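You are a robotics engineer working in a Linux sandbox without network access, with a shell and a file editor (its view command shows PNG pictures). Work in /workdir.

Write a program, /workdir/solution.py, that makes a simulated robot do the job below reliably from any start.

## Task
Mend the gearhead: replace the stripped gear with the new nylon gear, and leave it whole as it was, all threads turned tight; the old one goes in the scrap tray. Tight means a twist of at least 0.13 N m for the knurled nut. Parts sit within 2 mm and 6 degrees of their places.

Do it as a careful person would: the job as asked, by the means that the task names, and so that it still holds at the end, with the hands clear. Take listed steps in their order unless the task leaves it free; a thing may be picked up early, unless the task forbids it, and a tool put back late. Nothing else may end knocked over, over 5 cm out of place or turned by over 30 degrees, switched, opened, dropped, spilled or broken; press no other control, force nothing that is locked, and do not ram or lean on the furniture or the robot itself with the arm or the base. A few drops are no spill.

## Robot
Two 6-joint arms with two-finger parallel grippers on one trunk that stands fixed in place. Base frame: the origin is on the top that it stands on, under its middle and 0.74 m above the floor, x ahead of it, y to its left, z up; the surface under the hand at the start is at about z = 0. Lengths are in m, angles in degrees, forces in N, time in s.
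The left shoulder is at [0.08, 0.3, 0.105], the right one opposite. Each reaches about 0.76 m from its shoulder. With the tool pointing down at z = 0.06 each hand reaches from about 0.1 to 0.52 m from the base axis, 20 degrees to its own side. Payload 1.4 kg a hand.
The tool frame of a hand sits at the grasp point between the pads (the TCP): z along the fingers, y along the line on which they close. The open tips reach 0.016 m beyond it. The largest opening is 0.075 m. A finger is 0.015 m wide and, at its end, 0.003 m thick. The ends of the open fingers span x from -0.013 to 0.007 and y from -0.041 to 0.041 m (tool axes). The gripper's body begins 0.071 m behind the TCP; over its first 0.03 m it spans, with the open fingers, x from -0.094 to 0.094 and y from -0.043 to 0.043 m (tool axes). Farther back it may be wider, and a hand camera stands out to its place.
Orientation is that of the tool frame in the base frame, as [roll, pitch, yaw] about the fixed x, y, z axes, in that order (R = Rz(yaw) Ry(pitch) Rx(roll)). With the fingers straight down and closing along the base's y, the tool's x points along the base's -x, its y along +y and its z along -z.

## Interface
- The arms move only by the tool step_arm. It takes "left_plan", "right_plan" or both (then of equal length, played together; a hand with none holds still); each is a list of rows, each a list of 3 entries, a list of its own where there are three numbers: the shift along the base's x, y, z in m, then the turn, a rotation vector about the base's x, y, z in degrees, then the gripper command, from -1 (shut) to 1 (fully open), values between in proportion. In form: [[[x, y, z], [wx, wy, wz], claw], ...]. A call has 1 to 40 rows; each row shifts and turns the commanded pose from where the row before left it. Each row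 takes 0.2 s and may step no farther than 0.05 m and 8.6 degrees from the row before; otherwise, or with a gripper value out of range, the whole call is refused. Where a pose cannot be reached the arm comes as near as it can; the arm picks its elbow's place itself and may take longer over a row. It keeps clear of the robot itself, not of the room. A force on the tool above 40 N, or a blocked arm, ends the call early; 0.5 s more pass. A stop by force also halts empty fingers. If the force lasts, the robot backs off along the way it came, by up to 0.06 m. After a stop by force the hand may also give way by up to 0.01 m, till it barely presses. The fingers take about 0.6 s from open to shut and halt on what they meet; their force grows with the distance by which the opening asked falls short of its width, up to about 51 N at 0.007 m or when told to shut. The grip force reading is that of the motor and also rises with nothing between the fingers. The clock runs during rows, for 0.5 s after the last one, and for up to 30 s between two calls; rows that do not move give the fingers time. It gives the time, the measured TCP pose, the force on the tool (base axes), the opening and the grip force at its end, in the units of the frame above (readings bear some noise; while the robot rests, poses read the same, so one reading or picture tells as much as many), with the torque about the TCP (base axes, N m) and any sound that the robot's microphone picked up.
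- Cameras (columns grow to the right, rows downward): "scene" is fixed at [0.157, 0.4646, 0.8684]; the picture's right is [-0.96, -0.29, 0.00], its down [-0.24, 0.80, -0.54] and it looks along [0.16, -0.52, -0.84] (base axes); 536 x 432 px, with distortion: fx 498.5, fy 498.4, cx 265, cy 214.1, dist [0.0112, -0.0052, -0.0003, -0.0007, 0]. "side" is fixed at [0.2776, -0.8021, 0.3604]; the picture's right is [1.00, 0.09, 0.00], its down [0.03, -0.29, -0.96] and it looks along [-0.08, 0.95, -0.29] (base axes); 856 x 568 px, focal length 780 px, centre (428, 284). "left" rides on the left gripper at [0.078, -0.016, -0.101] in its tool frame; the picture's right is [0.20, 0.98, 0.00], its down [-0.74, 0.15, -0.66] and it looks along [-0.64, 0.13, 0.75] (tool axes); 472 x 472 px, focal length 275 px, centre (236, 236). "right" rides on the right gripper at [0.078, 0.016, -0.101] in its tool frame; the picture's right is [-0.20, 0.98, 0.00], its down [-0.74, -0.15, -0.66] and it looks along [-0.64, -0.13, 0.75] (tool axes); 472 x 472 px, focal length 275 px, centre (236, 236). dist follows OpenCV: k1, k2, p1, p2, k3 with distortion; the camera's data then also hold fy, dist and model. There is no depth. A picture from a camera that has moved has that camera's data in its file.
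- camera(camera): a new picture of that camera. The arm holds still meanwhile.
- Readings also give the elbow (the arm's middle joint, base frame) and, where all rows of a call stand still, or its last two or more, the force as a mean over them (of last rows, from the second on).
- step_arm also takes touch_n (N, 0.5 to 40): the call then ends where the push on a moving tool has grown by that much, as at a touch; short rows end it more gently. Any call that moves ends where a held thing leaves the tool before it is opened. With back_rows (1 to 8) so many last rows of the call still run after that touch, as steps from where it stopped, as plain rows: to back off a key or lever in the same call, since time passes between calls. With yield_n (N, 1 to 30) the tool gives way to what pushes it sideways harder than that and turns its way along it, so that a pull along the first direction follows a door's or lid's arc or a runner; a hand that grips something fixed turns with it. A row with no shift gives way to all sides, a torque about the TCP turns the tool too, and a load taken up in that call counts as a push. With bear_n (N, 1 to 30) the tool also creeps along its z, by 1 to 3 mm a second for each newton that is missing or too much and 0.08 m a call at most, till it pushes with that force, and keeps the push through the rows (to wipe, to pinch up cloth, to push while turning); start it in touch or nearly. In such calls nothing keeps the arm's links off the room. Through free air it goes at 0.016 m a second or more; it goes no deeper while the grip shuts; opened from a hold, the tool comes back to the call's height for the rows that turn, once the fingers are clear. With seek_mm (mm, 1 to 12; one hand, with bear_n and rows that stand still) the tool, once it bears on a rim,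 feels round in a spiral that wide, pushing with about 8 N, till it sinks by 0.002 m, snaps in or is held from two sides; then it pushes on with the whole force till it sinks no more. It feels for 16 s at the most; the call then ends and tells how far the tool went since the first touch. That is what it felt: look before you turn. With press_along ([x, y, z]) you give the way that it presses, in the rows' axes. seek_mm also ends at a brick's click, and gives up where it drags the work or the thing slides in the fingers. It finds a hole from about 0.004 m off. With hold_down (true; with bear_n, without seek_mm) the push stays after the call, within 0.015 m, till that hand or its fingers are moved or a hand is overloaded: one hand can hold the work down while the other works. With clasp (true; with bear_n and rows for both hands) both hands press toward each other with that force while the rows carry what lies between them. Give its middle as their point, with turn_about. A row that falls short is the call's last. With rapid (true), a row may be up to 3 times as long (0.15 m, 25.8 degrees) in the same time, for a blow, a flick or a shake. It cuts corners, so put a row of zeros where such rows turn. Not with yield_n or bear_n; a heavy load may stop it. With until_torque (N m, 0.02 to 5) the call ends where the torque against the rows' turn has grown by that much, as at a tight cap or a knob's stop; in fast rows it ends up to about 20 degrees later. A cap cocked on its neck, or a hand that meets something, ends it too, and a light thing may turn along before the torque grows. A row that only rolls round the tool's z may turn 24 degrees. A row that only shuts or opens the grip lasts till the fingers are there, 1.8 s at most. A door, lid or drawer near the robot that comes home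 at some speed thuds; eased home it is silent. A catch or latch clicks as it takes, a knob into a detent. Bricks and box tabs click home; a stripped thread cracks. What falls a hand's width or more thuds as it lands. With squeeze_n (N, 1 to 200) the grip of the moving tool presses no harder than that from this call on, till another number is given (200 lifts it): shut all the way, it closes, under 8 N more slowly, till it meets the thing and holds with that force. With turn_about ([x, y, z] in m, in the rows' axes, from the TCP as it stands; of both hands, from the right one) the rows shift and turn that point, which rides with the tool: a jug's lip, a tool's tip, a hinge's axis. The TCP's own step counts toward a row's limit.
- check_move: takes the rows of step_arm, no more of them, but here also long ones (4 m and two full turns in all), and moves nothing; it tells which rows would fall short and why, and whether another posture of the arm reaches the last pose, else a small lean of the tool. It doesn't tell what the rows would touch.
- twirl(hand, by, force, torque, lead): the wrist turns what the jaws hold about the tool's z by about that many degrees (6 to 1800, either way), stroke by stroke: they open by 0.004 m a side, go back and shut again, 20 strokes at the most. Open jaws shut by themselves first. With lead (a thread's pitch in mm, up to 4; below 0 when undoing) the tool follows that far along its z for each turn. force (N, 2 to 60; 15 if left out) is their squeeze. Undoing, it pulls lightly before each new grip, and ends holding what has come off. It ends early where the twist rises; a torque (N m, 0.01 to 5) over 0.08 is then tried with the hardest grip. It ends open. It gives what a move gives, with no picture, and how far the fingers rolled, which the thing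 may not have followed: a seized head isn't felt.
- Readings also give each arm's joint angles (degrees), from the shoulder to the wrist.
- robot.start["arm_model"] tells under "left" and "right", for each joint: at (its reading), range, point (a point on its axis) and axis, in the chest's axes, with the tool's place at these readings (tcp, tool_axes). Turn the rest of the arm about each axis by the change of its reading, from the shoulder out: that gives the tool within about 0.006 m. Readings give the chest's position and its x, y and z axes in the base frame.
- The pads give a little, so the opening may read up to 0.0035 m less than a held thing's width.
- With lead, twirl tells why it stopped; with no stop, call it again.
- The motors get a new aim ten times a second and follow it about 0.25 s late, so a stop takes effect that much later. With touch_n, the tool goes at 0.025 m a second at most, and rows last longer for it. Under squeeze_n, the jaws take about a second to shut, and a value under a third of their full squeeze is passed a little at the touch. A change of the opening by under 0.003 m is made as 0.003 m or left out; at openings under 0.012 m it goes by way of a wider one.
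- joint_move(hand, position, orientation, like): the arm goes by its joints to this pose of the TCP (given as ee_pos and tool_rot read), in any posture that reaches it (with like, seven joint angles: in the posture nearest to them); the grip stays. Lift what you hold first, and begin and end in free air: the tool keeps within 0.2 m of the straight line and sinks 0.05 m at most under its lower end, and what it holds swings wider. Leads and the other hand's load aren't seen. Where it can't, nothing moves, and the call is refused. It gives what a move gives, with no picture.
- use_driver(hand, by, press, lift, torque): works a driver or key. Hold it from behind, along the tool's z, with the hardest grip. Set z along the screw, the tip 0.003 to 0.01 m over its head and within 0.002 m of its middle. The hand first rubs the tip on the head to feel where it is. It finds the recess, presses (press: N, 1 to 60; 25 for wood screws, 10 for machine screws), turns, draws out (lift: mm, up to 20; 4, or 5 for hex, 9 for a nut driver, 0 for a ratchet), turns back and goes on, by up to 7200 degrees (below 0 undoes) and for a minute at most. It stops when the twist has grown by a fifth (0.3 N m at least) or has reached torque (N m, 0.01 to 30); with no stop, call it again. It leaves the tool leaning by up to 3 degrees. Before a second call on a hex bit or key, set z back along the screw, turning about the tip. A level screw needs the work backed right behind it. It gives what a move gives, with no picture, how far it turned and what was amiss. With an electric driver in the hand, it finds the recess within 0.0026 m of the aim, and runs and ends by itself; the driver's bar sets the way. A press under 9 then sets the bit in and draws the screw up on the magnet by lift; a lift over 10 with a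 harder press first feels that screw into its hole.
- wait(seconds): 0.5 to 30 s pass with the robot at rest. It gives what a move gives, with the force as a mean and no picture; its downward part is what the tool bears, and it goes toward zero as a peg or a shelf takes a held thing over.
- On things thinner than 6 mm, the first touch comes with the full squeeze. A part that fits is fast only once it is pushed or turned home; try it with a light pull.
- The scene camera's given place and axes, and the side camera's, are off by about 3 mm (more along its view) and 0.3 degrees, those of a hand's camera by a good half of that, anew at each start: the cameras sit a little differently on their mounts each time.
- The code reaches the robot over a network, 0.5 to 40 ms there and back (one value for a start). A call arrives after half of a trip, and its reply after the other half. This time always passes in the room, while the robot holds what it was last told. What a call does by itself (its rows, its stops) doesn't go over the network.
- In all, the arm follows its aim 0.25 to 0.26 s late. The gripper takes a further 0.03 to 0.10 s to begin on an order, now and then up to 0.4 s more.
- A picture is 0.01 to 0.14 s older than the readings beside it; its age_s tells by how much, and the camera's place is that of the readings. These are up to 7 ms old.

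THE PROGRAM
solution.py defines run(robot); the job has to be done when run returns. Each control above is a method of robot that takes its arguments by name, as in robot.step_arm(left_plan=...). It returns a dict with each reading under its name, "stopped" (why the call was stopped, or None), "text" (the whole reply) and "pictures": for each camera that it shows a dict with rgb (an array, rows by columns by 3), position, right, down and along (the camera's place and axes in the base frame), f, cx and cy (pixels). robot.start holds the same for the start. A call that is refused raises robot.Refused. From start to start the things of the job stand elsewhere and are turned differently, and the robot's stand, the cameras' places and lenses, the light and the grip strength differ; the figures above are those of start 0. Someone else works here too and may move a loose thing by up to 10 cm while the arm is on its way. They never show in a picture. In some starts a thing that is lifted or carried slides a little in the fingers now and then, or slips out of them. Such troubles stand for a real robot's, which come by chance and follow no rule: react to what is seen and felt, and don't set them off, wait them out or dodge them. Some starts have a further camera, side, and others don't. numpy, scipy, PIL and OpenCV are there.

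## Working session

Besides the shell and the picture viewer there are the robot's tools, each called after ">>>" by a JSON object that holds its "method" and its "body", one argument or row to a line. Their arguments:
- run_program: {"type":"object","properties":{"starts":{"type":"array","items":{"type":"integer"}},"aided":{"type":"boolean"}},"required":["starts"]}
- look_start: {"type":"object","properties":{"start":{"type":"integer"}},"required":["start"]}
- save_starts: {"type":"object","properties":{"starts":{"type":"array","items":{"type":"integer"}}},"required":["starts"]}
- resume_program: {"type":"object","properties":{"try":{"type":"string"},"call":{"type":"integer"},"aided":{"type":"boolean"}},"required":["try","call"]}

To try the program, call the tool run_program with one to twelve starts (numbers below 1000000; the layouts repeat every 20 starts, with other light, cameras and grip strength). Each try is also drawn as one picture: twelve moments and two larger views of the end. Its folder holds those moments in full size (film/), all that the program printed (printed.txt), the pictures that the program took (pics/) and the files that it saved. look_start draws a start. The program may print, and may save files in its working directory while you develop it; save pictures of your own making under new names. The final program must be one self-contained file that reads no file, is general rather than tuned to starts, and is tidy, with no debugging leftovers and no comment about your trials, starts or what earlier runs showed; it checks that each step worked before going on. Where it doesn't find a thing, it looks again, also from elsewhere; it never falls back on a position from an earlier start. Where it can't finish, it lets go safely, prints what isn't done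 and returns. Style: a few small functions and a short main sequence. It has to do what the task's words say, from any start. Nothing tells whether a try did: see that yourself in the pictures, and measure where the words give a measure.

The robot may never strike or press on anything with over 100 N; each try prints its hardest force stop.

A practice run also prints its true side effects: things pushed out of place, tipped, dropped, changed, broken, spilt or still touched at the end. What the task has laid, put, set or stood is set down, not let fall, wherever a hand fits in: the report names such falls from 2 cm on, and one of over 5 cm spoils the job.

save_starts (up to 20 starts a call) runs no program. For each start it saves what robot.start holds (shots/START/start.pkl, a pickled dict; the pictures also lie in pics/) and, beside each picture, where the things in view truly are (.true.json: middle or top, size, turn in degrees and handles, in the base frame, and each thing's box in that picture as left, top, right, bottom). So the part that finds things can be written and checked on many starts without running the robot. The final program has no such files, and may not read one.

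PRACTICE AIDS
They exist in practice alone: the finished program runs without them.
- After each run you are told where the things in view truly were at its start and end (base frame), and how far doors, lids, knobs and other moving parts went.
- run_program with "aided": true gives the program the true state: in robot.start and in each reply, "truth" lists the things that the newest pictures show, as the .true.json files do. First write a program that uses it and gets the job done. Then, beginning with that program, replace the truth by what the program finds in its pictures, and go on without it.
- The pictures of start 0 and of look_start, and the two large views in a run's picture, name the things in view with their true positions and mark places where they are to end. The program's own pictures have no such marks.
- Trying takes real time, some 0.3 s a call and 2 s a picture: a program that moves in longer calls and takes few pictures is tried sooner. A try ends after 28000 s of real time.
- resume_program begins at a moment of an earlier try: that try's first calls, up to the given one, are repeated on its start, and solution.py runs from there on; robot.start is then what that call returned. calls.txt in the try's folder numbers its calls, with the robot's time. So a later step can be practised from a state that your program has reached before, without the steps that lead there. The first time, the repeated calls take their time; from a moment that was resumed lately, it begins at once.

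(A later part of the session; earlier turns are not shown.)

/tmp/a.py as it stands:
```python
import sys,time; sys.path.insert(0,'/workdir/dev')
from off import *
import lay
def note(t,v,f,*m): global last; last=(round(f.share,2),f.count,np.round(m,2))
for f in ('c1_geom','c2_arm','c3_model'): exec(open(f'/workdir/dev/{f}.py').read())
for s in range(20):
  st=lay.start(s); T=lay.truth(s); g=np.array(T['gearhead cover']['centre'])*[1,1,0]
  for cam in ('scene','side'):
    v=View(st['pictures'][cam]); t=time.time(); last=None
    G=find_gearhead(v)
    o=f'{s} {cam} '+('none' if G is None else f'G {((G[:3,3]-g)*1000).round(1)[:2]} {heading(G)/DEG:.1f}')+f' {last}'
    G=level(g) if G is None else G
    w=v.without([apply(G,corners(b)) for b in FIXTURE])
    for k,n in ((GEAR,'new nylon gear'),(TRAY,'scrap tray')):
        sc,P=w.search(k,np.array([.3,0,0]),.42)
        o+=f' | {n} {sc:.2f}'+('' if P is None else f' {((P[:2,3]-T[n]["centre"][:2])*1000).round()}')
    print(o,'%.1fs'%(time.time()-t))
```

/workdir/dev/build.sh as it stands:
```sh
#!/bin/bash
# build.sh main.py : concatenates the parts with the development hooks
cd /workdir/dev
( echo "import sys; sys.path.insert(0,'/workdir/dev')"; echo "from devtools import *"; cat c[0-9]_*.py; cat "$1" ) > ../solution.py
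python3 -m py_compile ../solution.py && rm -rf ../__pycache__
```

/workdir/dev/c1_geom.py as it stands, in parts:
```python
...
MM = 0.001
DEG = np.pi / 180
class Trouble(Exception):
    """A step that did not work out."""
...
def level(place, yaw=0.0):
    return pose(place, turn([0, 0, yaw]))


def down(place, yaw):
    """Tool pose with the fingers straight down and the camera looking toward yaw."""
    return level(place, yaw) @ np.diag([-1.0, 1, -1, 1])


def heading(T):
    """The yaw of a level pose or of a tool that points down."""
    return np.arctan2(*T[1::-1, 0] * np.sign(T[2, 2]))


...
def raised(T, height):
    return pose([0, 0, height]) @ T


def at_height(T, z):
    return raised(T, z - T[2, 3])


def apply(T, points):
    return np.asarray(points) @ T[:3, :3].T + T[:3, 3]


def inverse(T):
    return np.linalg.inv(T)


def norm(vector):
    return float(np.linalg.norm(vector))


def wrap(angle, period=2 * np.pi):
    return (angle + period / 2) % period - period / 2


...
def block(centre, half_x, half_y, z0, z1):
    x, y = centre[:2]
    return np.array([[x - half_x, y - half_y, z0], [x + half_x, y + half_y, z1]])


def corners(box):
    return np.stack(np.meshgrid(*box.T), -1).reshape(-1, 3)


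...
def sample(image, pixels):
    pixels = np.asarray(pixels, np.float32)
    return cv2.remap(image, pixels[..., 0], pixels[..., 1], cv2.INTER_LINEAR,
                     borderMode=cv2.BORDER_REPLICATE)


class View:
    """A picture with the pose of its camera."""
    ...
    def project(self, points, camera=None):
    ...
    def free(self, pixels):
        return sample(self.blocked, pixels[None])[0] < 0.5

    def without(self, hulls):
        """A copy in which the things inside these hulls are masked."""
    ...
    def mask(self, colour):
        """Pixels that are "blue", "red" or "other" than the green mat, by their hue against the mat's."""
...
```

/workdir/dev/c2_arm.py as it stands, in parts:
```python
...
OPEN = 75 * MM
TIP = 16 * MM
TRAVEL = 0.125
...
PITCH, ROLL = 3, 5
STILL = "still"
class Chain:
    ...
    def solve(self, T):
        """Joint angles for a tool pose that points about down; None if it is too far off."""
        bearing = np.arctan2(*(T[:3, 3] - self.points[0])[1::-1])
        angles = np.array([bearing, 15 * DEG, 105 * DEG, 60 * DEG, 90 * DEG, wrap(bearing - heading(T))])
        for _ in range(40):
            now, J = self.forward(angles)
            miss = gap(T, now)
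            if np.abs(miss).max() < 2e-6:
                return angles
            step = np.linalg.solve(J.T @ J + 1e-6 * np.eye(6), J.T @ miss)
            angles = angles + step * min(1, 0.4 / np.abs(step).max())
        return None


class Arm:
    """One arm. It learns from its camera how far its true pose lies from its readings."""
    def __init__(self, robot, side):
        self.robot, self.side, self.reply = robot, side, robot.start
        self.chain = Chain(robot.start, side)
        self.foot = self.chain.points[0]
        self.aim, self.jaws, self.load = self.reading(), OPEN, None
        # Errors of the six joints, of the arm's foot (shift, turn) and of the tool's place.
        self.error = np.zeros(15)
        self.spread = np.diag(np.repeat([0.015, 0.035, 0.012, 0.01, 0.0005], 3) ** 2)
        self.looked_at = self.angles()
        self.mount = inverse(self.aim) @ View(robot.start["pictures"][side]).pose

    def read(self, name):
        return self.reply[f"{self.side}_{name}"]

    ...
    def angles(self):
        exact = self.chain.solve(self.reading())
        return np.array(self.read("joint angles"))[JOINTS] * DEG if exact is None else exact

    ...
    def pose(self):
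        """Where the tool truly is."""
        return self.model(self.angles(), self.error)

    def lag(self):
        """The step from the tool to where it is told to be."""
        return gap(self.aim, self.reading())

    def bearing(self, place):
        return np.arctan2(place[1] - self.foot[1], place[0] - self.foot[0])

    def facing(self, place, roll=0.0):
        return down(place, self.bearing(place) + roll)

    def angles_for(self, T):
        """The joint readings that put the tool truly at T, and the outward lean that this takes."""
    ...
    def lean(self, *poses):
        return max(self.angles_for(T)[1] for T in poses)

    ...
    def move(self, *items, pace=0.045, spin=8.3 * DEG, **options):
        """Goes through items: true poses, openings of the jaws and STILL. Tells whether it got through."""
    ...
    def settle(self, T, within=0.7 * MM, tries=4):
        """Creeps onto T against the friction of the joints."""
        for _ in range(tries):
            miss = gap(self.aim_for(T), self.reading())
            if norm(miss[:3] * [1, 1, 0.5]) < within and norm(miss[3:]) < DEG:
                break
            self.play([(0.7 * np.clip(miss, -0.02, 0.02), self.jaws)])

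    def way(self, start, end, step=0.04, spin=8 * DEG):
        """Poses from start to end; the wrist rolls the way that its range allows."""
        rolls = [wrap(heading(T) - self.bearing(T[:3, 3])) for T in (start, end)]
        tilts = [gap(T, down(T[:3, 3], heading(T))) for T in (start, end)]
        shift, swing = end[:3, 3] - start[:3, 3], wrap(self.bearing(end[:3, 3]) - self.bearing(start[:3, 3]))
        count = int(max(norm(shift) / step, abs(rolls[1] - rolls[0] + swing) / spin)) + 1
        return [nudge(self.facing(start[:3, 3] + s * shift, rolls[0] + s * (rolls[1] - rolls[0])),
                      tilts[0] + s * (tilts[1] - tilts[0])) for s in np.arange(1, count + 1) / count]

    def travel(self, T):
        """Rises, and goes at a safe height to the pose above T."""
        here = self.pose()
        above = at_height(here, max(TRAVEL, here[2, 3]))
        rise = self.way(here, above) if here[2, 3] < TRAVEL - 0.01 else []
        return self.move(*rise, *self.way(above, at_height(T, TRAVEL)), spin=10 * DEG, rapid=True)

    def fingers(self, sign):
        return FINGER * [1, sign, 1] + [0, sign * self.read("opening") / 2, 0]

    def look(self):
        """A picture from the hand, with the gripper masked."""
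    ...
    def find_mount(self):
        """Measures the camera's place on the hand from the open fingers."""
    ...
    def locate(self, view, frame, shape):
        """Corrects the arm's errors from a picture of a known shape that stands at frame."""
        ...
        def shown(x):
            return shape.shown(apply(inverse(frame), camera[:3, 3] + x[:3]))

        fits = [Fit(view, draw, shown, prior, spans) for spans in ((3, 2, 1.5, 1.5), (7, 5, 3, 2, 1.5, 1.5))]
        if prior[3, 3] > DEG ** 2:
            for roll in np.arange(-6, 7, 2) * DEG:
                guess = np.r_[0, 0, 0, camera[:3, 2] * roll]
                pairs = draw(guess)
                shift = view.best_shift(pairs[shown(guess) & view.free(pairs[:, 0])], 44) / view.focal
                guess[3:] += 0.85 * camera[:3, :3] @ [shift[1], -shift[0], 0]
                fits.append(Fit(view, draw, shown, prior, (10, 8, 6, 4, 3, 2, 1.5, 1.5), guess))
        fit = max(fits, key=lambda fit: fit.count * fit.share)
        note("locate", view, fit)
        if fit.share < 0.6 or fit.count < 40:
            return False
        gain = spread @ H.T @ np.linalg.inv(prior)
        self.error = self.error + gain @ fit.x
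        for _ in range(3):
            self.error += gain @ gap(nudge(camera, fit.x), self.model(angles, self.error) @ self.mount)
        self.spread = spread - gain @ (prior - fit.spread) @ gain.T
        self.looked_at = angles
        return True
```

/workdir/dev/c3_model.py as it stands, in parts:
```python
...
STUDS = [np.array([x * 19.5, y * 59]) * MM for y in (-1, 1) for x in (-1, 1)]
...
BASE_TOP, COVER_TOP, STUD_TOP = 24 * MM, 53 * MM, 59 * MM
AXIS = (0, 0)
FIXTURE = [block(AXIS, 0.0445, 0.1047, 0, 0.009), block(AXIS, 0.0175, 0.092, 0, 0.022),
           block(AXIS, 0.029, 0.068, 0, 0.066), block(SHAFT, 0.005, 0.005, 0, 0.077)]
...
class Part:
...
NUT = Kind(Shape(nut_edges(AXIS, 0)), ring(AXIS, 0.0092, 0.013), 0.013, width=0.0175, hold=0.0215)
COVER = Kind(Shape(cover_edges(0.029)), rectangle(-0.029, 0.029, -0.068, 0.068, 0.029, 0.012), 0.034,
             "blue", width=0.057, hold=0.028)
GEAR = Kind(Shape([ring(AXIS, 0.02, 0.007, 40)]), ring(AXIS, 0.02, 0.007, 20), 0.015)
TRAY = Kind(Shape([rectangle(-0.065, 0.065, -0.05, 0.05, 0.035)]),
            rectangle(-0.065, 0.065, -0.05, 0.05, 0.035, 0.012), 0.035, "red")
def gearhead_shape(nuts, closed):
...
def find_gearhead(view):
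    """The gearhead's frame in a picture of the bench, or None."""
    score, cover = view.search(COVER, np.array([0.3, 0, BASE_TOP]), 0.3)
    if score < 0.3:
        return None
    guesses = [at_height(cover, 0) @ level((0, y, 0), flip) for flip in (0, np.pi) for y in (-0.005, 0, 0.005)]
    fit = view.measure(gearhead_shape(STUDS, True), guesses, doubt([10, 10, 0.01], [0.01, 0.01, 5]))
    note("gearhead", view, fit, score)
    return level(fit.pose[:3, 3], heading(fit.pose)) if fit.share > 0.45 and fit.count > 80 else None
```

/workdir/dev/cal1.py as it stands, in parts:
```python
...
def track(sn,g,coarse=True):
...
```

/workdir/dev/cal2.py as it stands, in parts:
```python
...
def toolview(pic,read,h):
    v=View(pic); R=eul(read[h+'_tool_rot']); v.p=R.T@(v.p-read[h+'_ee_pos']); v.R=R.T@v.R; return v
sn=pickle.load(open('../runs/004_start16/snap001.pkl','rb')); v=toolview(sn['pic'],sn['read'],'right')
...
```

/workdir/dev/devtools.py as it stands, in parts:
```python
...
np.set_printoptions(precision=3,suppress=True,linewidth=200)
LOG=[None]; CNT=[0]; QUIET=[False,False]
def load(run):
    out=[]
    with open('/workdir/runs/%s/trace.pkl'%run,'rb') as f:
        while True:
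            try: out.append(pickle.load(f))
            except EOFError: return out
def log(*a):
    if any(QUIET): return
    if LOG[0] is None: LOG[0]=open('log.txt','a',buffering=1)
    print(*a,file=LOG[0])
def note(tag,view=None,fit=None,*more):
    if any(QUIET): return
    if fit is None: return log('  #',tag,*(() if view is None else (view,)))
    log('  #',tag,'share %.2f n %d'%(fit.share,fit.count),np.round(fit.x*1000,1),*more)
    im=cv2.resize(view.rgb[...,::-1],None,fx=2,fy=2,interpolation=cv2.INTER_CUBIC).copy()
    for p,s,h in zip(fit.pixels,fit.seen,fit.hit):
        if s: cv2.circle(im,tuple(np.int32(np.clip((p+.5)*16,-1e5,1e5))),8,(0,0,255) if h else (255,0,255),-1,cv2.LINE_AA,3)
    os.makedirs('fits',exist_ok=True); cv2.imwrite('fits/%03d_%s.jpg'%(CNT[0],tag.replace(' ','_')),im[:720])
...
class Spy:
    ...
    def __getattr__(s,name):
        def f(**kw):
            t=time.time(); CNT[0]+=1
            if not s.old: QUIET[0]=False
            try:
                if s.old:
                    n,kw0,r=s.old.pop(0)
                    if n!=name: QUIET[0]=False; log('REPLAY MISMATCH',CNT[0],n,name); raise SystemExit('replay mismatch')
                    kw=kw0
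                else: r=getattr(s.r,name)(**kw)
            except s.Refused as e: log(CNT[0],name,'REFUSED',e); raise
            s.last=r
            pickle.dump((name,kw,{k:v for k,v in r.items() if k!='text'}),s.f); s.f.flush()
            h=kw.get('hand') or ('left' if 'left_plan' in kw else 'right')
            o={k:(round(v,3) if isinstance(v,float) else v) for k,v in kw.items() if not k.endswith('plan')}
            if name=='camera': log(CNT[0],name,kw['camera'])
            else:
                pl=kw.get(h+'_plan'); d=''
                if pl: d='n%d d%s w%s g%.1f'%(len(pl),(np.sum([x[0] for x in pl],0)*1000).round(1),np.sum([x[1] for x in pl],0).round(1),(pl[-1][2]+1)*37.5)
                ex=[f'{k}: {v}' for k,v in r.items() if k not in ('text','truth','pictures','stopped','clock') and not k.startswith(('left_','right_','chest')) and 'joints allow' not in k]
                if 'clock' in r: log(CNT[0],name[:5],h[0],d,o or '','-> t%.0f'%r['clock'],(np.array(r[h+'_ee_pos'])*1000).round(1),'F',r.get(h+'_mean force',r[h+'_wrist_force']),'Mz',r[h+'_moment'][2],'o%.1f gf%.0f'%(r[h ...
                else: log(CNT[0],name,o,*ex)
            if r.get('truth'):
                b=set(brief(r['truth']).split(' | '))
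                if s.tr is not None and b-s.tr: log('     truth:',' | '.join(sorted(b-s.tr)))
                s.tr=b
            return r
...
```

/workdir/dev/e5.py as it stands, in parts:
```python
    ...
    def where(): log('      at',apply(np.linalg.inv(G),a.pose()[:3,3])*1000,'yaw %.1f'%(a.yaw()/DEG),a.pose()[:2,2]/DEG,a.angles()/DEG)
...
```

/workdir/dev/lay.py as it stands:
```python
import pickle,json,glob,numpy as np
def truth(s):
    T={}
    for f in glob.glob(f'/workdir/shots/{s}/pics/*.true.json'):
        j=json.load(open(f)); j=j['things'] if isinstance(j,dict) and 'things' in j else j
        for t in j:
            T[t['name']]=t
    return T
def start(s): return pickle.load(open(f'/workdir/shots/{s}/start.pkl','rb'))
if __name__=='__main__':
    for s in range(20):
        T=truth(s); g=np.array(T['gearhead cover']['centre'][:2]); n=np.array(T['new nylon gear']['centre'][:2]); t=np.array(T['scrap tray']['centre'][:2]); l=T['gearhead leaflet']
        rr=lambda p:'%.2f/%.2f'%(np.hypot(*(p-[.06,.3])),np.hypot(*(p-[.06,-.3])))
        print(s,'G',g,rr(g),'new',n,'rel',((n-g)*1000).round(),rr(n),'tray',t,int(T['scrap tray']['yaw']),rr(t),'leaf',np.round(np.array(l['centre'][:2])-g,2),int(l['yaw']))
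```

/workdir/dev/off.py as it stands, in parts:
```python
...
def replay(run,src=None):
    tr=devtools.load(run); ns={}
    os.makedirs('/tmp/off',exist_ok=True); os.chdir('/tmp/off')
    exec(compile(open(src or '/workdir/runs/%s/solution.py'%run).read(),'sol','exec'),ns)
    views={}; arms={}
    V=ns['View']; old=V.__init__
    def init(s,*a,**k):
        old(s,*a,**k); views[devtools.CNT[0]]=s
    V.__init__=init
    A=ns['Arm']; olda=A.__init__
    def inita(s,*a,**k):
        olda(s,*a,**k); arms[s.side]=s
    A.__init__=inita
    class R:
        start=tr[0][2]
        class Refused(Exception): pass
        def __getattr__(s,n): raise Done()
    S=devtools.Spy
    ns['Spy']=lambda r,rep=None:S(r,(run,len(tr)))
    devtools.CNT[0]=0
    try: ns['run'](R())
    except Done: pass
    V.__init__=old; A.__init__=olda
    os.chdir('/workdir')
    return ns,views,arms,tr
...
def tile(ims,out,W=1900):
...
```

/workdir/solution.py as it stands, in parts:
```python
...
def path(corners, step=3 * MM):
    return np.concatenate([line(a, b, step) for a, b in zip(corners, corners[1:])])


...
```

```bash
cd /workdir/dev; python3 - <<'E'
s=open('c3_model.py').read()
s=s.replace("""    guesses = [at_height(cover, 0) @ level((0, y, 0), flip) for flip in (0, np.pi) for y in (-0.005, 0, 0.005)]
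""","""    guesses = [at_height(cover, 0) @ level((x * MM, y * MM, 0), flip)
               for flip in (0, np.pi) for x in (-3, 3) for y in range(-18, 19, 6)]
""").replace("fit.share > 0.45 and fit.count > 80","fit.share > 0.68 and fit.count > 80")
open('c3_model.py','w').write(s)
s=open('c2_arm.py').read()
s=s.replace("view.free(pairs[:, 0])], 44)","view.free(pairs[:, 0])], 56)").replace("[0.015, 0.035, 0.012, 0.01, 0.0005]","[0.015, 0.035, 0.014, 0.01, 0.0005]")
open('c2_arm.py','w').write(s)
E
python3 /tmp/a.py | cut -c1-70 | sed 's/np.float64//' | awk '{printf "%s%s", $0, (NR%2?"   ||  ":"\n")}'
cat > c4_bench.py <<'E'


# ---------------------------------------------------------------- the bench

CELL = 4 * MM


def hand_points(jaws):
    """Points on the outside of the fingers, of the gripper's body and of its camera, in the tool frame."""
    fingers = [(x, side * (jaws / 2 + thick), TIP - rise) for rise in np.arange(0, 0.09, 0.008) for side in (-1, 1)
               for x, thick in ((0.007, 0.003 + 0.3 * rise), (-rise / 2, 0.003 + 0.2 * rise), (-0.007 - rise, 0.003))]
    body = [(x, y, -0.071) for x in np.arange(-0.1, 0.11, 0.02) for y in (-0.045, 0, 0.045)]
    return np.array(fingers + body)


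class Bench:
    """A map of where the mat is bare."""

    def __init__(self):
        self.corner = np.array([-0.1, -0.6])
        self.places = np.stack(np.meshgrid(np.arange(200), np.arange(300), [0]), -1)[:, :, 0] * CELL
        self.places[..., :2] += self.corner
        self.bare = np.zeros(self.places.shape[:2], bool)

    def cells(self, points):
        index = ((points[..., :2] - self.corner) / CELL).round().astype(np.int32)
        return np.clip(index, 0, np.array(self.bare.shape[::-1]) - 1)

    def patch(self, points):
        return cv2.fillPoly(np.zeros(self.bare.shape, np.uint8), [cv2.convexHull(self.cells(points))], 1) > 0

    def see(self, view):
        """Takes in a picture, and gives the cells where it shows something other than mat."""
        other, blocked = np.moveaxis(sample(np.dstack([view.mask("other"), view.blocked]), view.project(self.places)), 2, 0)
        shown = (blocked < 0.1) & (np.linalg.norm(self.places - view.pose[:3, 3], axis=2) < 2.2 * view.pose[2, 3])
        self.bare |= shown & (other < 0.5)
        return shown & (other >= 0.5)

    def heights(self, hulls, skip=None):
        """How high things stand; what is not known may rise steeply from its edge."""
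        known = np.zeros(self.bare.shape, np.float32)
        for hull in hulls:
            known = np.maximum(known, self.patch(hull) * np.float32(hull[:, 2].max()))
        near = known > 0 if skip is None else (known > 0) | self.patch(skip)
        unknown = ~self.bare & (cv2.dilate(np.uint8(near), np.ones((5, 5))) == 0)
        depth = cv2.distanceTransform(np.uint8(unknown), cv2.DIST_L2, 3) * CELL
        return np.maximum(known, np.minimum(3 * depth, 0.02 + 1.4 * depth))

    def room(self, heights, T, jaws):
        """How far the hand at T stays above what stands round it."""
        points = apply(T, hand_points(jaws))
        below = cv2.dilate(heights, np.ones((3, 3)))[tuple(self.cells(points).T[::-1])]
        return np.where(below > 0, points[:, 2] - below, 1).min()

    def spots(self, heights, kind, yaw, near):
        """Poses in which a thing has bare mat all round it, the nearest first."""
        rim = self.cells(apply(level(np.r_[self.corner + 25 * CELL, 0], yaw), kind.rim[:, 0]))
        taken = cv2.dilate(np.uint8(heights > 0), cv2.fillPoly(np.zeros((51, 51), np.uint8), [rim], 1))
        places = self.places[::2, ::2][cv2.distanceTransform(1 - taken, cv2.DIST_L2, 3)[::2, ::2] * CELL > 0.026]
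        return [level(place, yaw) for place in places[np.argsort(np.linalg.norm(places - near, axis=1))]]
E
cat > c5_job.py <<'E'


# ---------------------------------------------------------------- the job

MAST = block(AXIS, 0.04, 0.04, 0, 1)
SPAN = 116 * DEG
LEAD = 1 * MM / (2 * np.pi)
NUT_JAWS = 27 * MM


class Job:
    def __init__(self, robot):
        self.robot, self.bench, self.frame = robot, Bench(), None
        self.arms = [Arm(robot, side) for side in ("right", "left")]
        self.resting = set()

    # ------------------------------------------------------------ looking

    def rest(self, arm):
        if arm not in self.resting:
            arm.travel(arm.facing(arm.foot + [0.2, 0.1 * arm.foot[1], 0]))
            self.resting.add(arm)

    def use(self, arm):
        for other in self.arms:
            if other is not arm:
                self.rest(other)
        self.resting.discard(arm)
        return arm

    def overviews(self):
        for name in ("scene", "side"):
            if name in self.robot.start["pictures"]:
                yield View(self.robot.camera(camera=name)["pictures"][name])

    def survey(self):
        """Finds the gearhead, and lays out its parts."""
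        for arm in self.arms:
            self.rest(arm)
            arm.find_mount()
        views = [View(self.robot.start["pictures"]["scene"]), *self.overviews()]
        frames = (find_gearhead(view) for view in views)
        self.frame = next((frame for frame in frames if frame is not None), None)
        if self.frame is None:
            raise Trouble("the gearhead is not in sight")
        for view in views[:2]:
            self.bench.see(view)
        self.nuts = [Part("nut", NUT, self.frame @ pose([*stud, COVER_TOP])) for stud in STUDS]
        self.cover = Part("cover", COVER, self.frame @ pose([0, 0, BASE_TOP]))
        self.new_gear, self.tray = Part("new gear", GEAR), Part("scrap tray", TRAY)
        self.parts = [*self.nuts, self.cover, self.new_gear, self.tray]
        for part in self.new_gear, self.tray:
            score, found = max((self.search(view, part) for view in views), key=lambda result: result[0])
            part.pose = found if score > 0.7 else None

    def hulls(self, skip=None):
        """The things on the bench whose places are known."""
        loose = [part for part in self.parts if part.pose is not None and not part.fitted and part is not skip]
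        return [apply(self.frame, corners(box)) for box in FIXTURE] + [part.hull() for part in loose]

    def search(self, view, part, near=None, reach=0.42):
        near = self.frame[:3, 3] if near is None else near * [1, 1, 0]
        return view.without(self.hulls(part)).search(part.kind, near, reach)

    def sight(self, arm):
        """Looks with a hand, and corrects its pose by the gearhead. Gives the view and whether that worked."""
        view = arm.look()
        held = [] if arm.load is None else [apply(arm.pose() @ arm.load.hold, arm.load.kind.hull)]
        nuts = [stud for stud, nut in zip(STUDS, self.nuts) if nut.fitted]
        clear = view.without(held)
        located = arm.locate(clear, self.frame, gearhead_shape(nuts, self.cover.fitted))
        view.pose = clear.pose = arm.pose() @ arm.mount
        self.taken = self.bench.see(clear) if arm.spread[4, 4] < DEG ** 2 else np.zeros_like(self.bench.bare)
        note("at", apply(inverse(self.frame), arm.pose()[:3, 3]) * 1000)
        return view, located

    def heights(self, part):
        return self.bench.heights(self.hulls(part) + [corners(MAST)], None if part.pose is None else part.hull())

    # ------------------------------------------------------------ carrying

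    def grasp(self, arm, part, T, heights):
        """The best tool pose for a part that stands at T, with its cost."""
        place, best = apply(T, [0, 0, part.kind.hold]), (np.inf, None)
        rolls = np.arange(-105, 106, 15) * DEG
        if not part.kind.round:
            rolls = wrap(heading(T) + np.array([0.5, -0.5]) * np.pi - arm.bearing(place))
        for roll in rolls:
            tool = arm.facing(place, roll)
            tight = max(0, 0.01 - self.bench.room(heights, tool, part.kind.width + 0.014))
            cost = tight / (2 * MM) + 0.2 * abs(roll)
            if cost < best[0]:
                best = min(best, (cost + arm.lean(raised(tool, 0.03)) / DEG, tool), key=lambda choice: choice[0])
        return best

    def take(self, arm, part):
        """Notes how a part sits in the shut fingers."""
        if abs(arm.read("opening") - part.kind.width) > 0.004:
            raise Trouble(f"the {part.name} is not in the fingers")
        part.hold = inverse(arm.pose()) @ part.pose
        arm.load, part.pose, part.fitted = part, None, False

    def release(self, arm):
        part, arm.load = arm.load, None
        T = arm.pose() @ part.hold
        part.pose = level(T[:3, 3] * [1, 1, 0], heading(T))
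        arm.move(arm.pose(), STILL, min(OPEN, part.kind.width + 0.012))

    def set_down(self, arm, tool):
        """Lowers the held part till it stands, and lets go."""
        arm.move(raised(tool, 0.012), pace=0.03)
        arm.move(raised(tool, -0.004), STILL, pace=0.008)
        note("set down", (arm.pose()[2, 3] - tool[2, 3]) * 1000)
        self.release(arm)

    def park(self, arm):
        """Stands the held part on bare mat near the gearhead."""
        part = arm.load
        for _ in range(3):
            heights = self.heights(part)
            spots = self.bench.spots(heights, part.kind, heading(self.frame), self.frame[:3, 3])
            for spot in spots[:400]:
                if not 0.19 < norm((spot[:3, 3] - arm.foot)[:2]) < 0.39:
                    continue
                cost, tool = self.grasp(arm, part, spot, heights)
                if cost < 1:
                    break
            else:
                raise Trouble(f"there is no room for the {part.name}")
            tool = at_height(tool, part.hold[2, 3])
            arm.travel(tool)
            self.sight(arm)
            patch = self.bench.patch(apply(spot, part.kind.hull))
            note("spot", (spot[:3, 3] * 1000, cost, (patch & self.taken).sum(), patch.sum()))
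            if (patch & self.taken).sum() < 0.3 * patch.sum():
                return self.set_down(arm, tool)
            self.bench.bare &= ~self.taken
        raise Trouble(f"there is no room for the {part.name}")

    # ------------------------------------------------------------ the nuts

    def nut_arm(self, nut):
        place = apply(nut.seat, [0, 0, NUT.hold + 0.012])
        return min(self.arms, key=lambda arm: norm(place - arm.foot))

    def stroke(self, arm, place, start, end, step=20 * DEG):
        """Tool poses that roll about a nut's axis and follow its thread."""
        count = int(abs(end - start) / step) + 1
        return [arm.facing(place + [0, 0, LEAD * (roll - start)], roll) for roll in np.linspace(start, end, count + 1)[1:]]

    def roll(self, arm, *items, **options):
        return arm.move(*items, spin=25 * DEG, rapid=True, **options)

    def span(self, arm, place):
        """The wrist's range of roll at a place."""
        return [sign * next((span for span in SPAN - np.arange(0, 60, 4) * DEG
                             if arm.lean(arm.facing(place, sign * span)) < 10 * DEG), 0) for sign in (-1, 1)]

    def unscrew(self, nut):
        arm = self.use(self.nut_arm(nut))
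        place = apply(nut.seat, [0, 0, NUT.hold])
        for roll in (0, 80 * DEG, -80 * DEG) if arm.spread[5, 5] > (0.3 * DEG) ** 2 else (80 * DEG,):
            arm.travel(arm.facing(place, roll))
            self.sight(arm)
        low, high = self.span(arm, place)
        arm.jaws = NUT_JAWS
        self.roll(arm, *arm.way(arm.pose(), arm.facing(place + [0, 0, 0.025], low), spin=20 * DEG))
        if not self.sight(arm)[1]:
            raise Trouble("the gearhead is not where it was seen")
        arm.move(arm.facing(place, low), pace=0.012)
        arm.settle(arm.facing(place, low), 1.2 * MM, 2)
        back = []
        for count in range(14):
            out = self.stroke(arm, place, low, high)
            self.roll(arm, *back, 0.0, *out, raised(out[-1], 0.008), STILL)
            note("stroke", (count, arm.lag()[:3] * 1000, arm.lag()[5] / DEG))
            if arm.read("opening") < NUT.width - 0.004:
                raise Trouble("the fingers have come off a nut")
            place = place + [0, 0, LEAD * (high - low)]
            if arm.lag()[2] < 0.004 and count > 4:
                break
            back = [out[-1], NUT_JAWS, *self.stroke(arm, place, high, low, 23 * DEG), STILL]
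        else:
            raise Trouble("a nut does not come off")
        nut.pose = level(apply(arm.pose(), [0, 0, NUT.hold]))
        self.take(arm, nut)
        self.park(arm)

    # ------------------------------------------------------------ the cover

    def open_cover(self):
        cover = self.cover
        place = apply(cover.seat, [0, 0, COVER.hold])
        tools = [(arm, down(place, heading(self.frame) + side * np.pi / 2)) for arm in self.arms for side in (-1, 1)]
        arm, tool = min(tools, key=lambda choice: choice[0].lean(raised(choice[1], 0.06)) + 0.01 * norm(place - choice[0].foot))
        self.use(arm).jaws = OPEN
        arm.travel(tool)
        self.sight(arm)
        arm.move(raised(tool, 0.025))
        self.sight(arm)
        arm.move(tool, pace=0.012)
        arm.settle(tool)
        self.sight(arm)
        arm.move(0.0, STILL)
        self.take(arm, cover)
        for rise in (0.012, 0.03, 0.062):
            arm.move(*arm.way(arm.pose(), raised(tool, rise), 0.006), STILL, STILL)
            self.sight(arm)
        self.park(arm)
E
cat > e6.py <<'E'

def run(robot):
    robot=Spy(robot)
    job=Job(robot)
    try:
        job.survey()
        for nut in job.nuts: job.unscrew(nut)
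        job.open_cover()
        for arm in job.arms:
            job.use(arm)
            for y,roll,z in ((0,0,.125),(-.03,-80,.105),(0,80,.105),(.03,-40,.105)):
                T=arm.facing(apply(job.frame,[0,y,z]),roll*DEG)
                if arm.lean(T)>12*DEG: continue
                arm.jaws=OPEN
                if y==0 and roll==0: arm.travel(T)
                else: arm.move(*arm.way(arm.pose(),T))
                job.sight(arm)
        for arm in job.arms: job.rest(arm)
        list(job.overviews())
    except Trouble as e:
        print('trouble',e)
E
./build.sh e6.py
```

```text
0 scene G [ 1.3 -1. ] -0.1 ((0.96), 470, array([0.81], dtype   ||  0 side none ((0.6), 259, array([0.72], dtype=float32)) | new
1 scene G [4.7 2.7] 0.3 ((0.87), 376, array([0.95], dtype=fl   ||  1 side G [-1.9  0.4] 0.1 ((0.93), 482, array([0.74], dtype=f
2 scene G [0.9 9.7] 0.4 ((0.94), 404, array([0.96], dtype=fl   ||  2 side none ((0.45), 192, array([0.88], dtype=float32)) | ne
3 scene G [-3.5  2. ] 0.1 ((0.97), 430, array([0.93], dtype=   ||  3 side G [-2.   0.7] 0.0 ((0.9), 395, array([0.76], dtype=fl
4 scene G [ 4.7 -2.2] -0.1 ((0.89), 381, array([0.91], dtype   ||  4 side G [-0.7 -1.6] -0.1 ((0.91), 463, array([0.73], dtype=
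5 scene G [-1.3  1.6] -0.4 ((0.97), 451, array([0.84], dtype   ||  5 side none ((0.43), 184, array([0.92], dtype=float32)) | ne
6 scene G [-5.1  9.4] -0.0 ((0.94), 488, array([0.63], dtype   ||  6 side G [-0.1  1.6] -0.0 ((0.84), 394, array([0.77], dtype=
7 scene G [5.5 1.5] -0.1 ((0.92), 398, array([0.96], dtype=f   ||  7 side G [-2.7  5.6] 0.1 ((0.85), 397, array([0.74], dtype=f
8 scene G [ 3.9 -5.1] 0.3 ((0.94), 427, array([0.92], dtype=   ||  8 side G [ 1.9 -1.3] 0.3 ((0.94), 489, array([0.66], dtype=f
9 scene G [ 3.2 -1.8] 0.0 ((1.0), 470, array([0.77], dtype=f   ||  9 side none ((0.37), 152, array([0.93], dtype=float32)) | ne
10 scene G [-2.8 -9.7] -0.2 ((0.94), 405, array([0.86], dtyp   ||  10 side G [ -3.3 -11.1] -0.2 ((0.82), 372, array([0.76], dty
11 scene G [ 1.5 -0.5] -0.0 ((0.95), 407, array([0.89], dtyp   ||  11 side G [-0.5 -3.3] 0.0 ((0.96), 449, array([0.76], dtype=
12 scene G [-3.3 -7.5] -0.3 ((0.86), 411, array([0.89], dtyp   ||  12 side G [-2.3  1.9] -0.1 ((0.94), 435, array([0.78], dtype
13 scene G [1.6 2. ] 0.4 ((0.98), 420, array([0.92], dtype=f   ||  13 side G [2.2 4.3] 0.0 ((0.84), 343, array([0.79], dtype=fl
14 scene G [10.4  4.6] -0.0 ((0.93), 439, array([0.79], dtyp   ||  14 side G [-2.6  8.2] -0.2 ((0.72), 298, array([0.91], dtype
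15 scene G [0.8 1.7] -0.1 ((0.83), 368, array([0.93], dtype=   ||  15 side none ((0.42), 187, array([0.86], dtype=float32)) | n
16 scene G [ -2.  -15.7] -0.2 ((0.88), 416, array([0.88], dt   ||  16 side G [ 0.6 -5.3] -0.2 ((0.86), 365, array([0.92], dtype
17 scene G [-1.7 -2.4] -0.1 ((0.91), 393, array([0.88], dtyp   ||  17 side none ((0.47), 214, array([0.82], dtype=float32)) | n
18 scene G [-6.1  0.5] -0.0 ((0.84), 357, array([0.97], dtyp   ||  18 side none ((0.46), 210, array([0.75], dtype=float32)) | n
19 scene G [-1.8 -4.2] 0.2 ((0.91), 422, array([0.89], dtype   ||  19 side none ((0.54), 227, array([0.91], dtype=float32)) | n
```

```bash
cd /workdir/dev; python3 - <<'E'
s=open('c2_arm.py').read()
a=s.index("    def travel(self, T):"); b=s.index("    def fingers(self")
s=s[:a]+'''    def travel(self, T, jaws=None):
        """Rises, sets the jaws, and goes at a safe height to the pose above T."""
        here = self.pose()
        above = at_height(here, max(TRAVEL, here[2, 3]))
        rise = [*self.way(here, above), STILL if jaws is None else jaws]
        if self.load is not None:
            return self.move(*rise, *self.way(above, at_height(T, TRAVEL)))
        return self.swing(*rise, *self.way(above, at_height(T, TRAVEL), 0.05, 20 * DEG))

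    def swing(self, *items, **options):
        return self.move(*items, pace=0.07, spin=25 * DEG, rapid=True, **options)

'''+s[b:]
s=s.replace("def way(self, start, end, step=0.04, spin=8 * DEG)","def way(self, start, end, step=0.04, spin=7 * DEG)")
s=s.replace("        self.looked_at = self.angles()\n","        self.looked_at, self.fixes = self.angles(), 0\n").replace("        self.looked_at = angles\n","        self.looked_at, self.fixes = angles, self.fixes + 1\n")
open('c2_arm.py','w').write(s)
s=open('c5_job.py').read()
s=s.replace('''    def roll(self, arm, *items, **options):
        return arm.move(*items, spin=25 * DEG, rapid=True, **options)

''','')
s=s.replace("self.roll(arm, ","arm.swing(").replace("if arm.spread[5, 5] > (0.3 * DEG) ** 2 else","if arm.fixes < 3 else").replace("if arm.spread[4, 4] < DEG ** 2 else","if arm.fixes else")
s=s.replace("            arm.travel(arm.facing(place, roll))\n","            arm.travel(arm.facing(place, roll), NUT_JAWS)\n").replace("        arm.jaws = NUT_JAWS\n","")
s=s.replace("        self.use(arm).jaws = OPEN\n        arm.travel(tool)\n","        self.use(arm).travel(tool, OPEN)\n")
s=s.replace("arm.swing(*arm.way(arm.pose(), arm.facing(place + [0, 0, 0.025], low), spin=20 * DEG))","arm.travel(arm.facing(place, low))\n        arm.move(arm.facing(place + [0, 0, 0.025], low))")
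open('c5_job.py','w').write(s)
E
sed -i 's/arm.jaws=OPEN/pass/; s/if y==0 and roll==0: arm.travel(T)/if y==0 and roll==0: arm.travel(T,OPEN)/' e6.py; ./build.sh e6.py
cat > fake.py <<'E'
"""kinematic stand-in: checks row limits and reach for all layouts"""
import sys,os,copy,time; sys.path.insert(0,'/workdir/dev')
import numpy as np,cv2,lay,devtools,off
from scipy.spatial.transform import Rotation as Ro
os.makedirs('/tmp/off',exist_ok=True); os.chdir('/tmp/off')
src=open('/workdir/solution.py').read(); ims=[]
for s in map(int,sys.argv[1:]) if sys.argv[1:] else range(20):
    ns={}; exec(compile(src,'/workdir/solution.py','exec'),ns); st=lay.start(s); J={}
    ns['Spy']=lambda r,*a:r; ns['note']=lambda *a:None
    oi=ns['Job'].__init__
    def ini(self,r): oi(self,r); J['job']=self
    ns['Job'].__init__=ini
    def loc(self,*a): self.fixes+=1; return True
    ns['Arm'].locate=loc; ns['Arm'].find_mount=lambda s:True
    def sight(self,arm):
        arm.fixes+=1; self.taken=np.zeros_like(self.bench.bare); R.pics+=1
        return None,True
    ns['Job'].sight=sight
    ol=ns['Arm'].lag; cnt=[0]
    def lag(self):
        if sys._getframe(1).f_code.co_name=='unscrew':
            return np.r_[0,0,.008*(sys._getframe(1).f_locals['count']<8),0,0,0]
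        return ol(self)
    ns['Arm'].lag=lag
    class R:
        start=st; cur=dict(st); t=0; pics=0; lean=0; track=[]
        class Refused(Exception): pass
        def camera(s,camera): return st
        def step_arm(s,rapid=False,**kw):
            for side in('left','right'):
                pl=kw.get(side+'_plan')
                if pl is None: continue
                assert 1<=len(pl)<=40
                p=np.array(R.cur[side+'_ee_pos']); M=Ro.from_euler('xyz',R.cur[side+'_tool_rot'],True)
                for d,w,g in pl:
                    k=3 if rapid else 1
                    assert np.linalg.norm(d)<=.05*k and np.linalg.norm(w)<=8.6*k and -1<=g<=1
                    p=p+d; M=Ro.from_rotvec(w,degrees=True)*M; R.t+=.2; R.track.append(p)
                    R.lean=max(R.lean,np.degrees(np.arccos(min(1,-M.as_matrix()[2,2]))))
                R.t+=.5; R.cur=dict(R.cur); R.cur[side+'_ee_pos']=p.tolist(); R.cur[side+'_tool_rot']=M.as_euler('xyz',True).tolist()
                o=(g+1)*.0375
                if o<.005:
                    f=sys._getframe(1); o=.0175
                    while f:
                        if 'cover' in f.f_code.co_name: o=.057
                        f=f.f_back
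                R.cur[side+'_opening']=o
            return R.cur
    t=time.time(); print(s,end=' '); ns['run'](R()); job=J['job']
    print('sim %.0f pics %d lean %.0f cpu %.1f'%(R.t,R.pics,R.lean,time.time()-t))
    H=job.bench.heights(job.hulls()); im=cv2.applyColorMap(np.uint8(np.clip(H/.08,0,1)*255),cv2.COLORMAP_VIRIDIS)
    for c in job.bench.cells(np.array(R.track)): im[c[1],c[0]]=(0,0,255)
    im=cv2.resize(im[40:260,20:170].transpose(1,0,2)[::-1,::-1],None,fx=1.7,fy=1.7,interpolation=cv2.INTER_NEAREST); cv2.putText(im,str(s),(5,20),0,.7,(0,0,0),2); ims.append(np.pad(im,((0,4),(0,4),(0,0))))
off.tile(ims,'/workdir/pics/z1.png')
E
python3 fake.py
```

```text
0 sim 313 pics 26 lean 6 cpu 2.0
1 sim 317 pics 27 lean 8 cpu 2.1
2 trouble the left hand cannot reach [0.301 0.039 0.125]
sim 148 pics 10 lean 2 cpu 1.6
3 sim 317 pics 26 lean 6 cpu 2.2
4 trouble the left hand cannot reach [0.255 0.077 0.125]
sim 149 pics 10 lean 2 cpu 1.5
5 sim 320 pics 26 lean 12 cpu 2.2
6 sim 318 pics 27 lean 11 cpu 2.1
7 sim 314 pics 26 lean 6 cpu 2.0
8 sim 313 pics 26 lean 7 cpu 1.9
9 sim 316 pics 26 lean 6 cpu 2.1
10 trouble the left hand cannot reach [0.248 0.069 0.125]
sim 149 pics 10 lean 2 cpu 1.6
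11 sim 317 pics 26 lean 6 cpu 2.1
12 trouble the left hand cannot reach [0.298 0.022 0.125]
sim 149 pics 10 lean 2 cpu 1.3
13 sim 318 pics 26 lean 8 cpu 2.0
14 sim 315 pics 26 lean 9 cpu 2.2
15 trouble the left hand cannot reach [0.301 0.031 0.125]
sim 149 pics 10 lean 2 cpu 1.5
16 sim 317 pics 27 lean 10 cpu 2.0
17 sim 314 pics 26 lean 6 cpu 2.2
18 trouble the left hand cannot reach [0.244 0.079 0.125]
sim 149 pics 10 lean 2 cpu 1.6
19 sim 315 pics 26 lean 6 cpu 2.1
```

View /workdir/pics/z1.png

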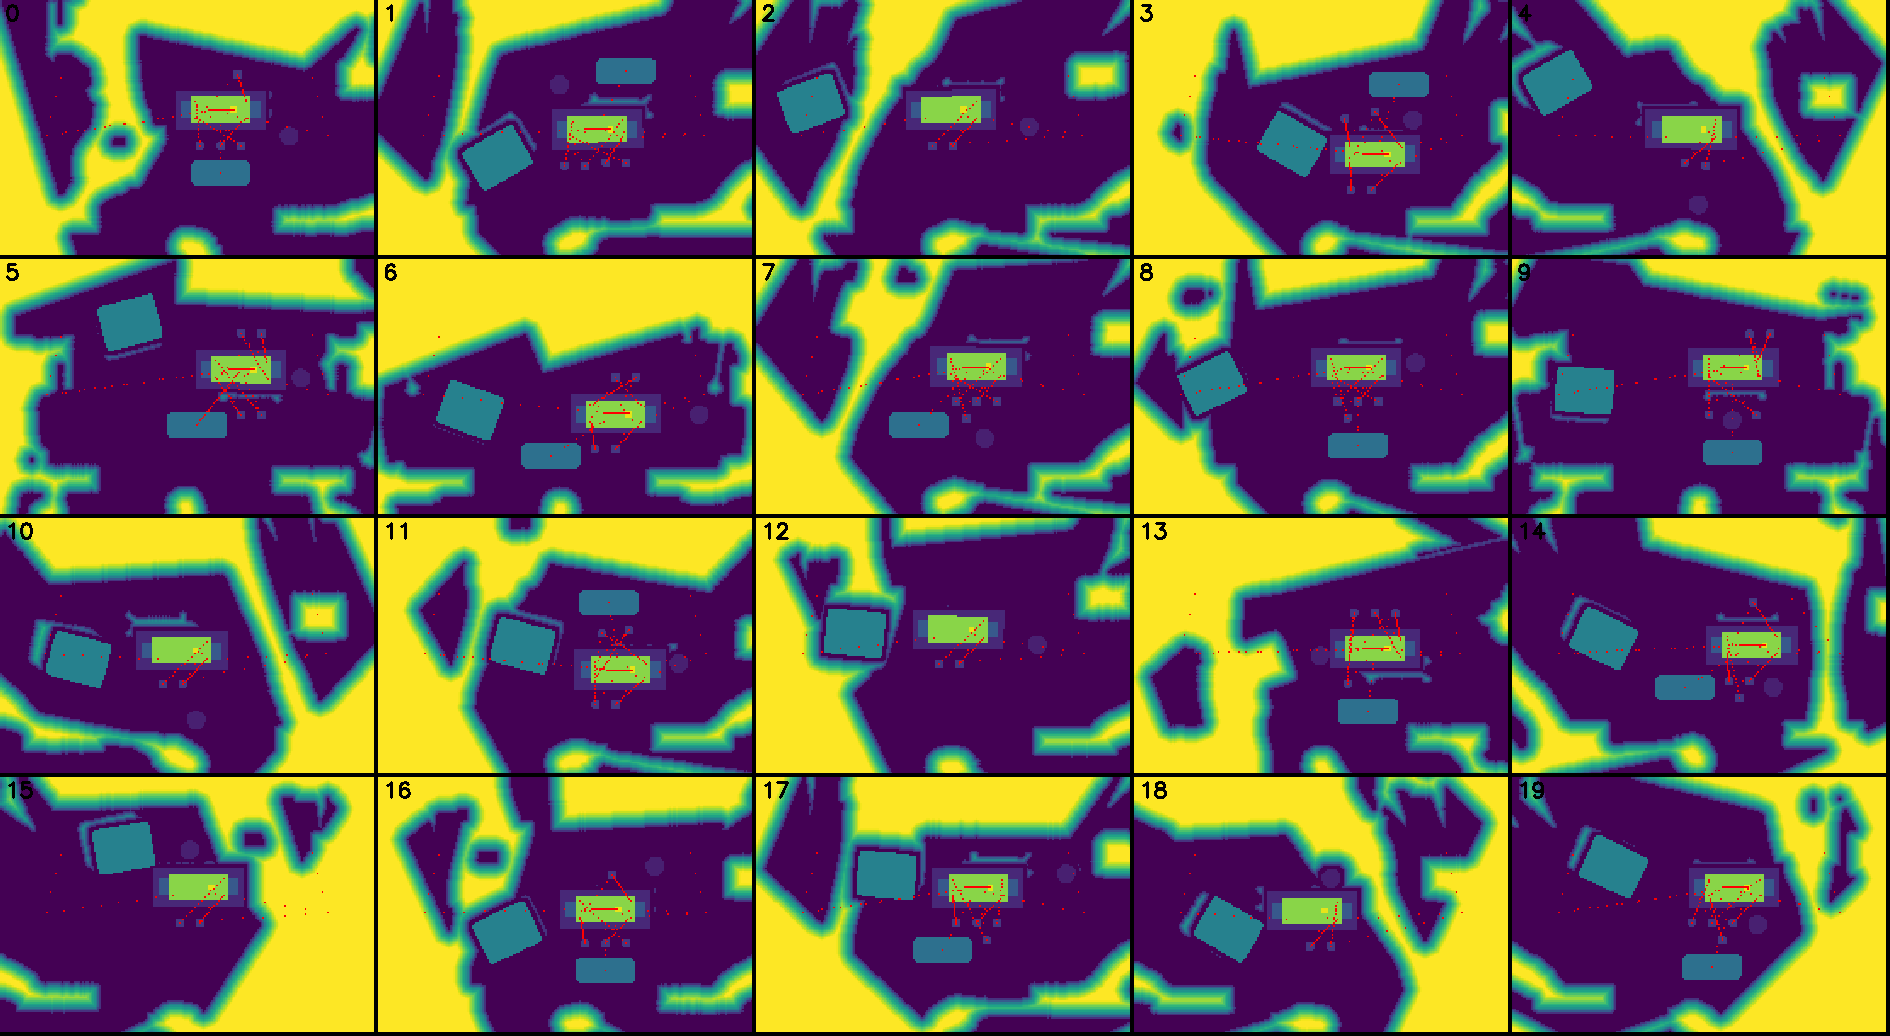

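```bash
cd /workdir/dev; cat > /tmp/a.py <<'E'
import sys,time; sys.path.insert(0,'/workdir/dev')
from off import *
import lay
for f in ('c1_geom','c2_arm'): exec(open(f'/workdir/dev/{f}.py').read())
class R: start=lay.start(2)
for side,y in (('left',.039),('right',-.039)):
  a=Arm(R,side); print(a.chain.limits.T/DEG)
  for z in (.075,.125):
    for roll in (-116,-100,0,100,116):
        T=a.facing([.301,y,z],roll*DEG); q=a.chain.solve(T); print(side,z,roll,q/DEG,a.angles_for(T)[1]/DEG)
E
python3 /tmp/a.py
```

```text
[[-148.  -88.    2.  -88.    2. -118.]
 [ 173.  118.  175.   88.  178.  118.]]
left 0.075 -116 [ 54.038  15.382  98.517  66.104  90.001 250.711] inf
left 0.075 -100 [ 54.428  17.975  95.134  66.893  90.001 267.1  ] inf
left 0.075 0 [47.305 28.983 79.51  71.511 90.002 -0.01 ] 0.0
left 0.075 100 [40.201 17.952 95.165 66.887 90.001 92.881] 0.0
left 0.075 116 [ 40.596  15.36   98.545  66.098  90.001 109.275] 0.0
left 0.125 -116 [ 54.038  14.508  88.217  77.277  90.001 250.711] inf
left 0.125 -100 [ 54.428  17.243  84.7    78.06   90.001 267.1  ] inf
left 0.125 0 [47.305 29.207 67.795 83.002 90.002 -0.01 ] 0.0
left 0.125 100 [40.201 17.218 84.733 78.053 90.001 92.881] 0.0
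left 0.125 116 [ 40.596  14.485  88.247  77.272  90.001 109.275] 0.0
[[-148.  -88.    2.  -88.    2. -118.]
 [ 173.  118.  175.   88.  178.  118.]]
right 0.075 -116 [ 40.573  15.353  98.551  66.093  90.003 109.288] 0.0
right 0.075 -100 [40.182 17.94  95.176 66.881 90.003 92.897] 0.0
right 0.075 0 [47.287 28.928 79.585 71.486 90.004 -0.001] 0.0
right 0.075 100 [ 54.384  17.928  95.192  66.878  90.005 -92.906] 0.0
right 0.075 116 [  53.991   15.341   98.565   66.091   90.006 -109.3  ] 0.0
right 0.125 -116 [ 40.573  14.477  88.253  77.266  90.003 109.288] 0.0
right 0.125 -100 [40.182 17.206 84.745 78.046 90.003 92.897] 0.0
right 0.125 0 [47.287 29.146 67.879 82.974 90.004 -0.001] 0.0
right 0.125 100 [ 54.384  17.193  84.762  78.043  90.005 -92.906] 0.0
right 0.125 116 [  53.991   14.466   88.268   77.264   90.006 -109.3  ] 0.0
```

```bash
cd /workdir/dev; python3 - <<'E'
s=open('c2_arm.py').read()
s=s.replace("""        angles = np.array([bearing, 15 * DEG, 105 * DEG, 60 * DEG, 90 * DEG, wrap(bearing - heading(T))])
""","""        angles = np.array([0, 15, 105, 60, 90, 0]) * DEG
        angles[[0, ROLL]] = [bearing, wrap(heading(T) - bearing)] * np.sign(self.axes[[0, ROLL], 2])
""")
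open('c2_arm.py','w').write(s)
s=open('devtools.py').read()
s=s.replace("if 'clock' in r: log(CNT[0],name[:5],h[0],d,o or '','-> t%.0f'%r['clock'],","o.pop('rapid',0)\n                if 'clock' in r: log(CNT[0],name[:4],h[0],d,o or '','-> t%.0f/%.0f'%(r['clock'],time.time()-T0),")
s=s.replace("LOG=[None];","T0=time.time(); LOG=[None];")
s=s.replace("return log('  #',tag,*(() if view is None else (view,)))","return log('  #',tag,*[np.round(v,2) if isinstance(v,(float,np.ndarray)) else v for v in (view if isinstance(view,tuple) else (view,))])")
open('devtools.py','w').write(s)
E
./build.sh e6.py; python3 fake.py
```

```text
0 sim 325 pics 28 lean 15 cpu 2.2
1 sim 326 pics 29 lean 11 cpu 2.2
2 sim 338 pics 31 lean 5 cpu 2.3
3 sim 329 pics 28 lean 15 cpu 2.4
4 sim 337 pics 31 lean 3 cpu 2.1
5 sim 320 pics 26 lean 12 cpu 2.0
6 sim 327 pics 29 lean 14 cpu 2.2
7 sim 326 pics 28 lean 15 cpu 2.2
8 sim 326 pics 28 lean 15 cpu 2.1
9 sim 328 pics 28 lean 15 cpu 2.2
10 sim 342 pics 31 lean 2 cpu 2.1
11 sim 329 pics 28 lean 15 cpu 2.2
12 sim 338 pics 31 lean 9 cpu 1.9
13 sim 321 pics 27 lean 14 cpu 2.0
14 sim 319 pics 27 lean 14 cpu 2.1
15 sim 338 pics 31 lean 7 cpu 2.1
16 sim 326 pics 29 lean 14 cpu 2.0
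17 sim 326 pics 28 lean 15 cpu 2.2
18 sim 334 pics 31 lean 2 cpu 2.0
19 sim 327 pics 28 lean 15 cpu 2.2
```

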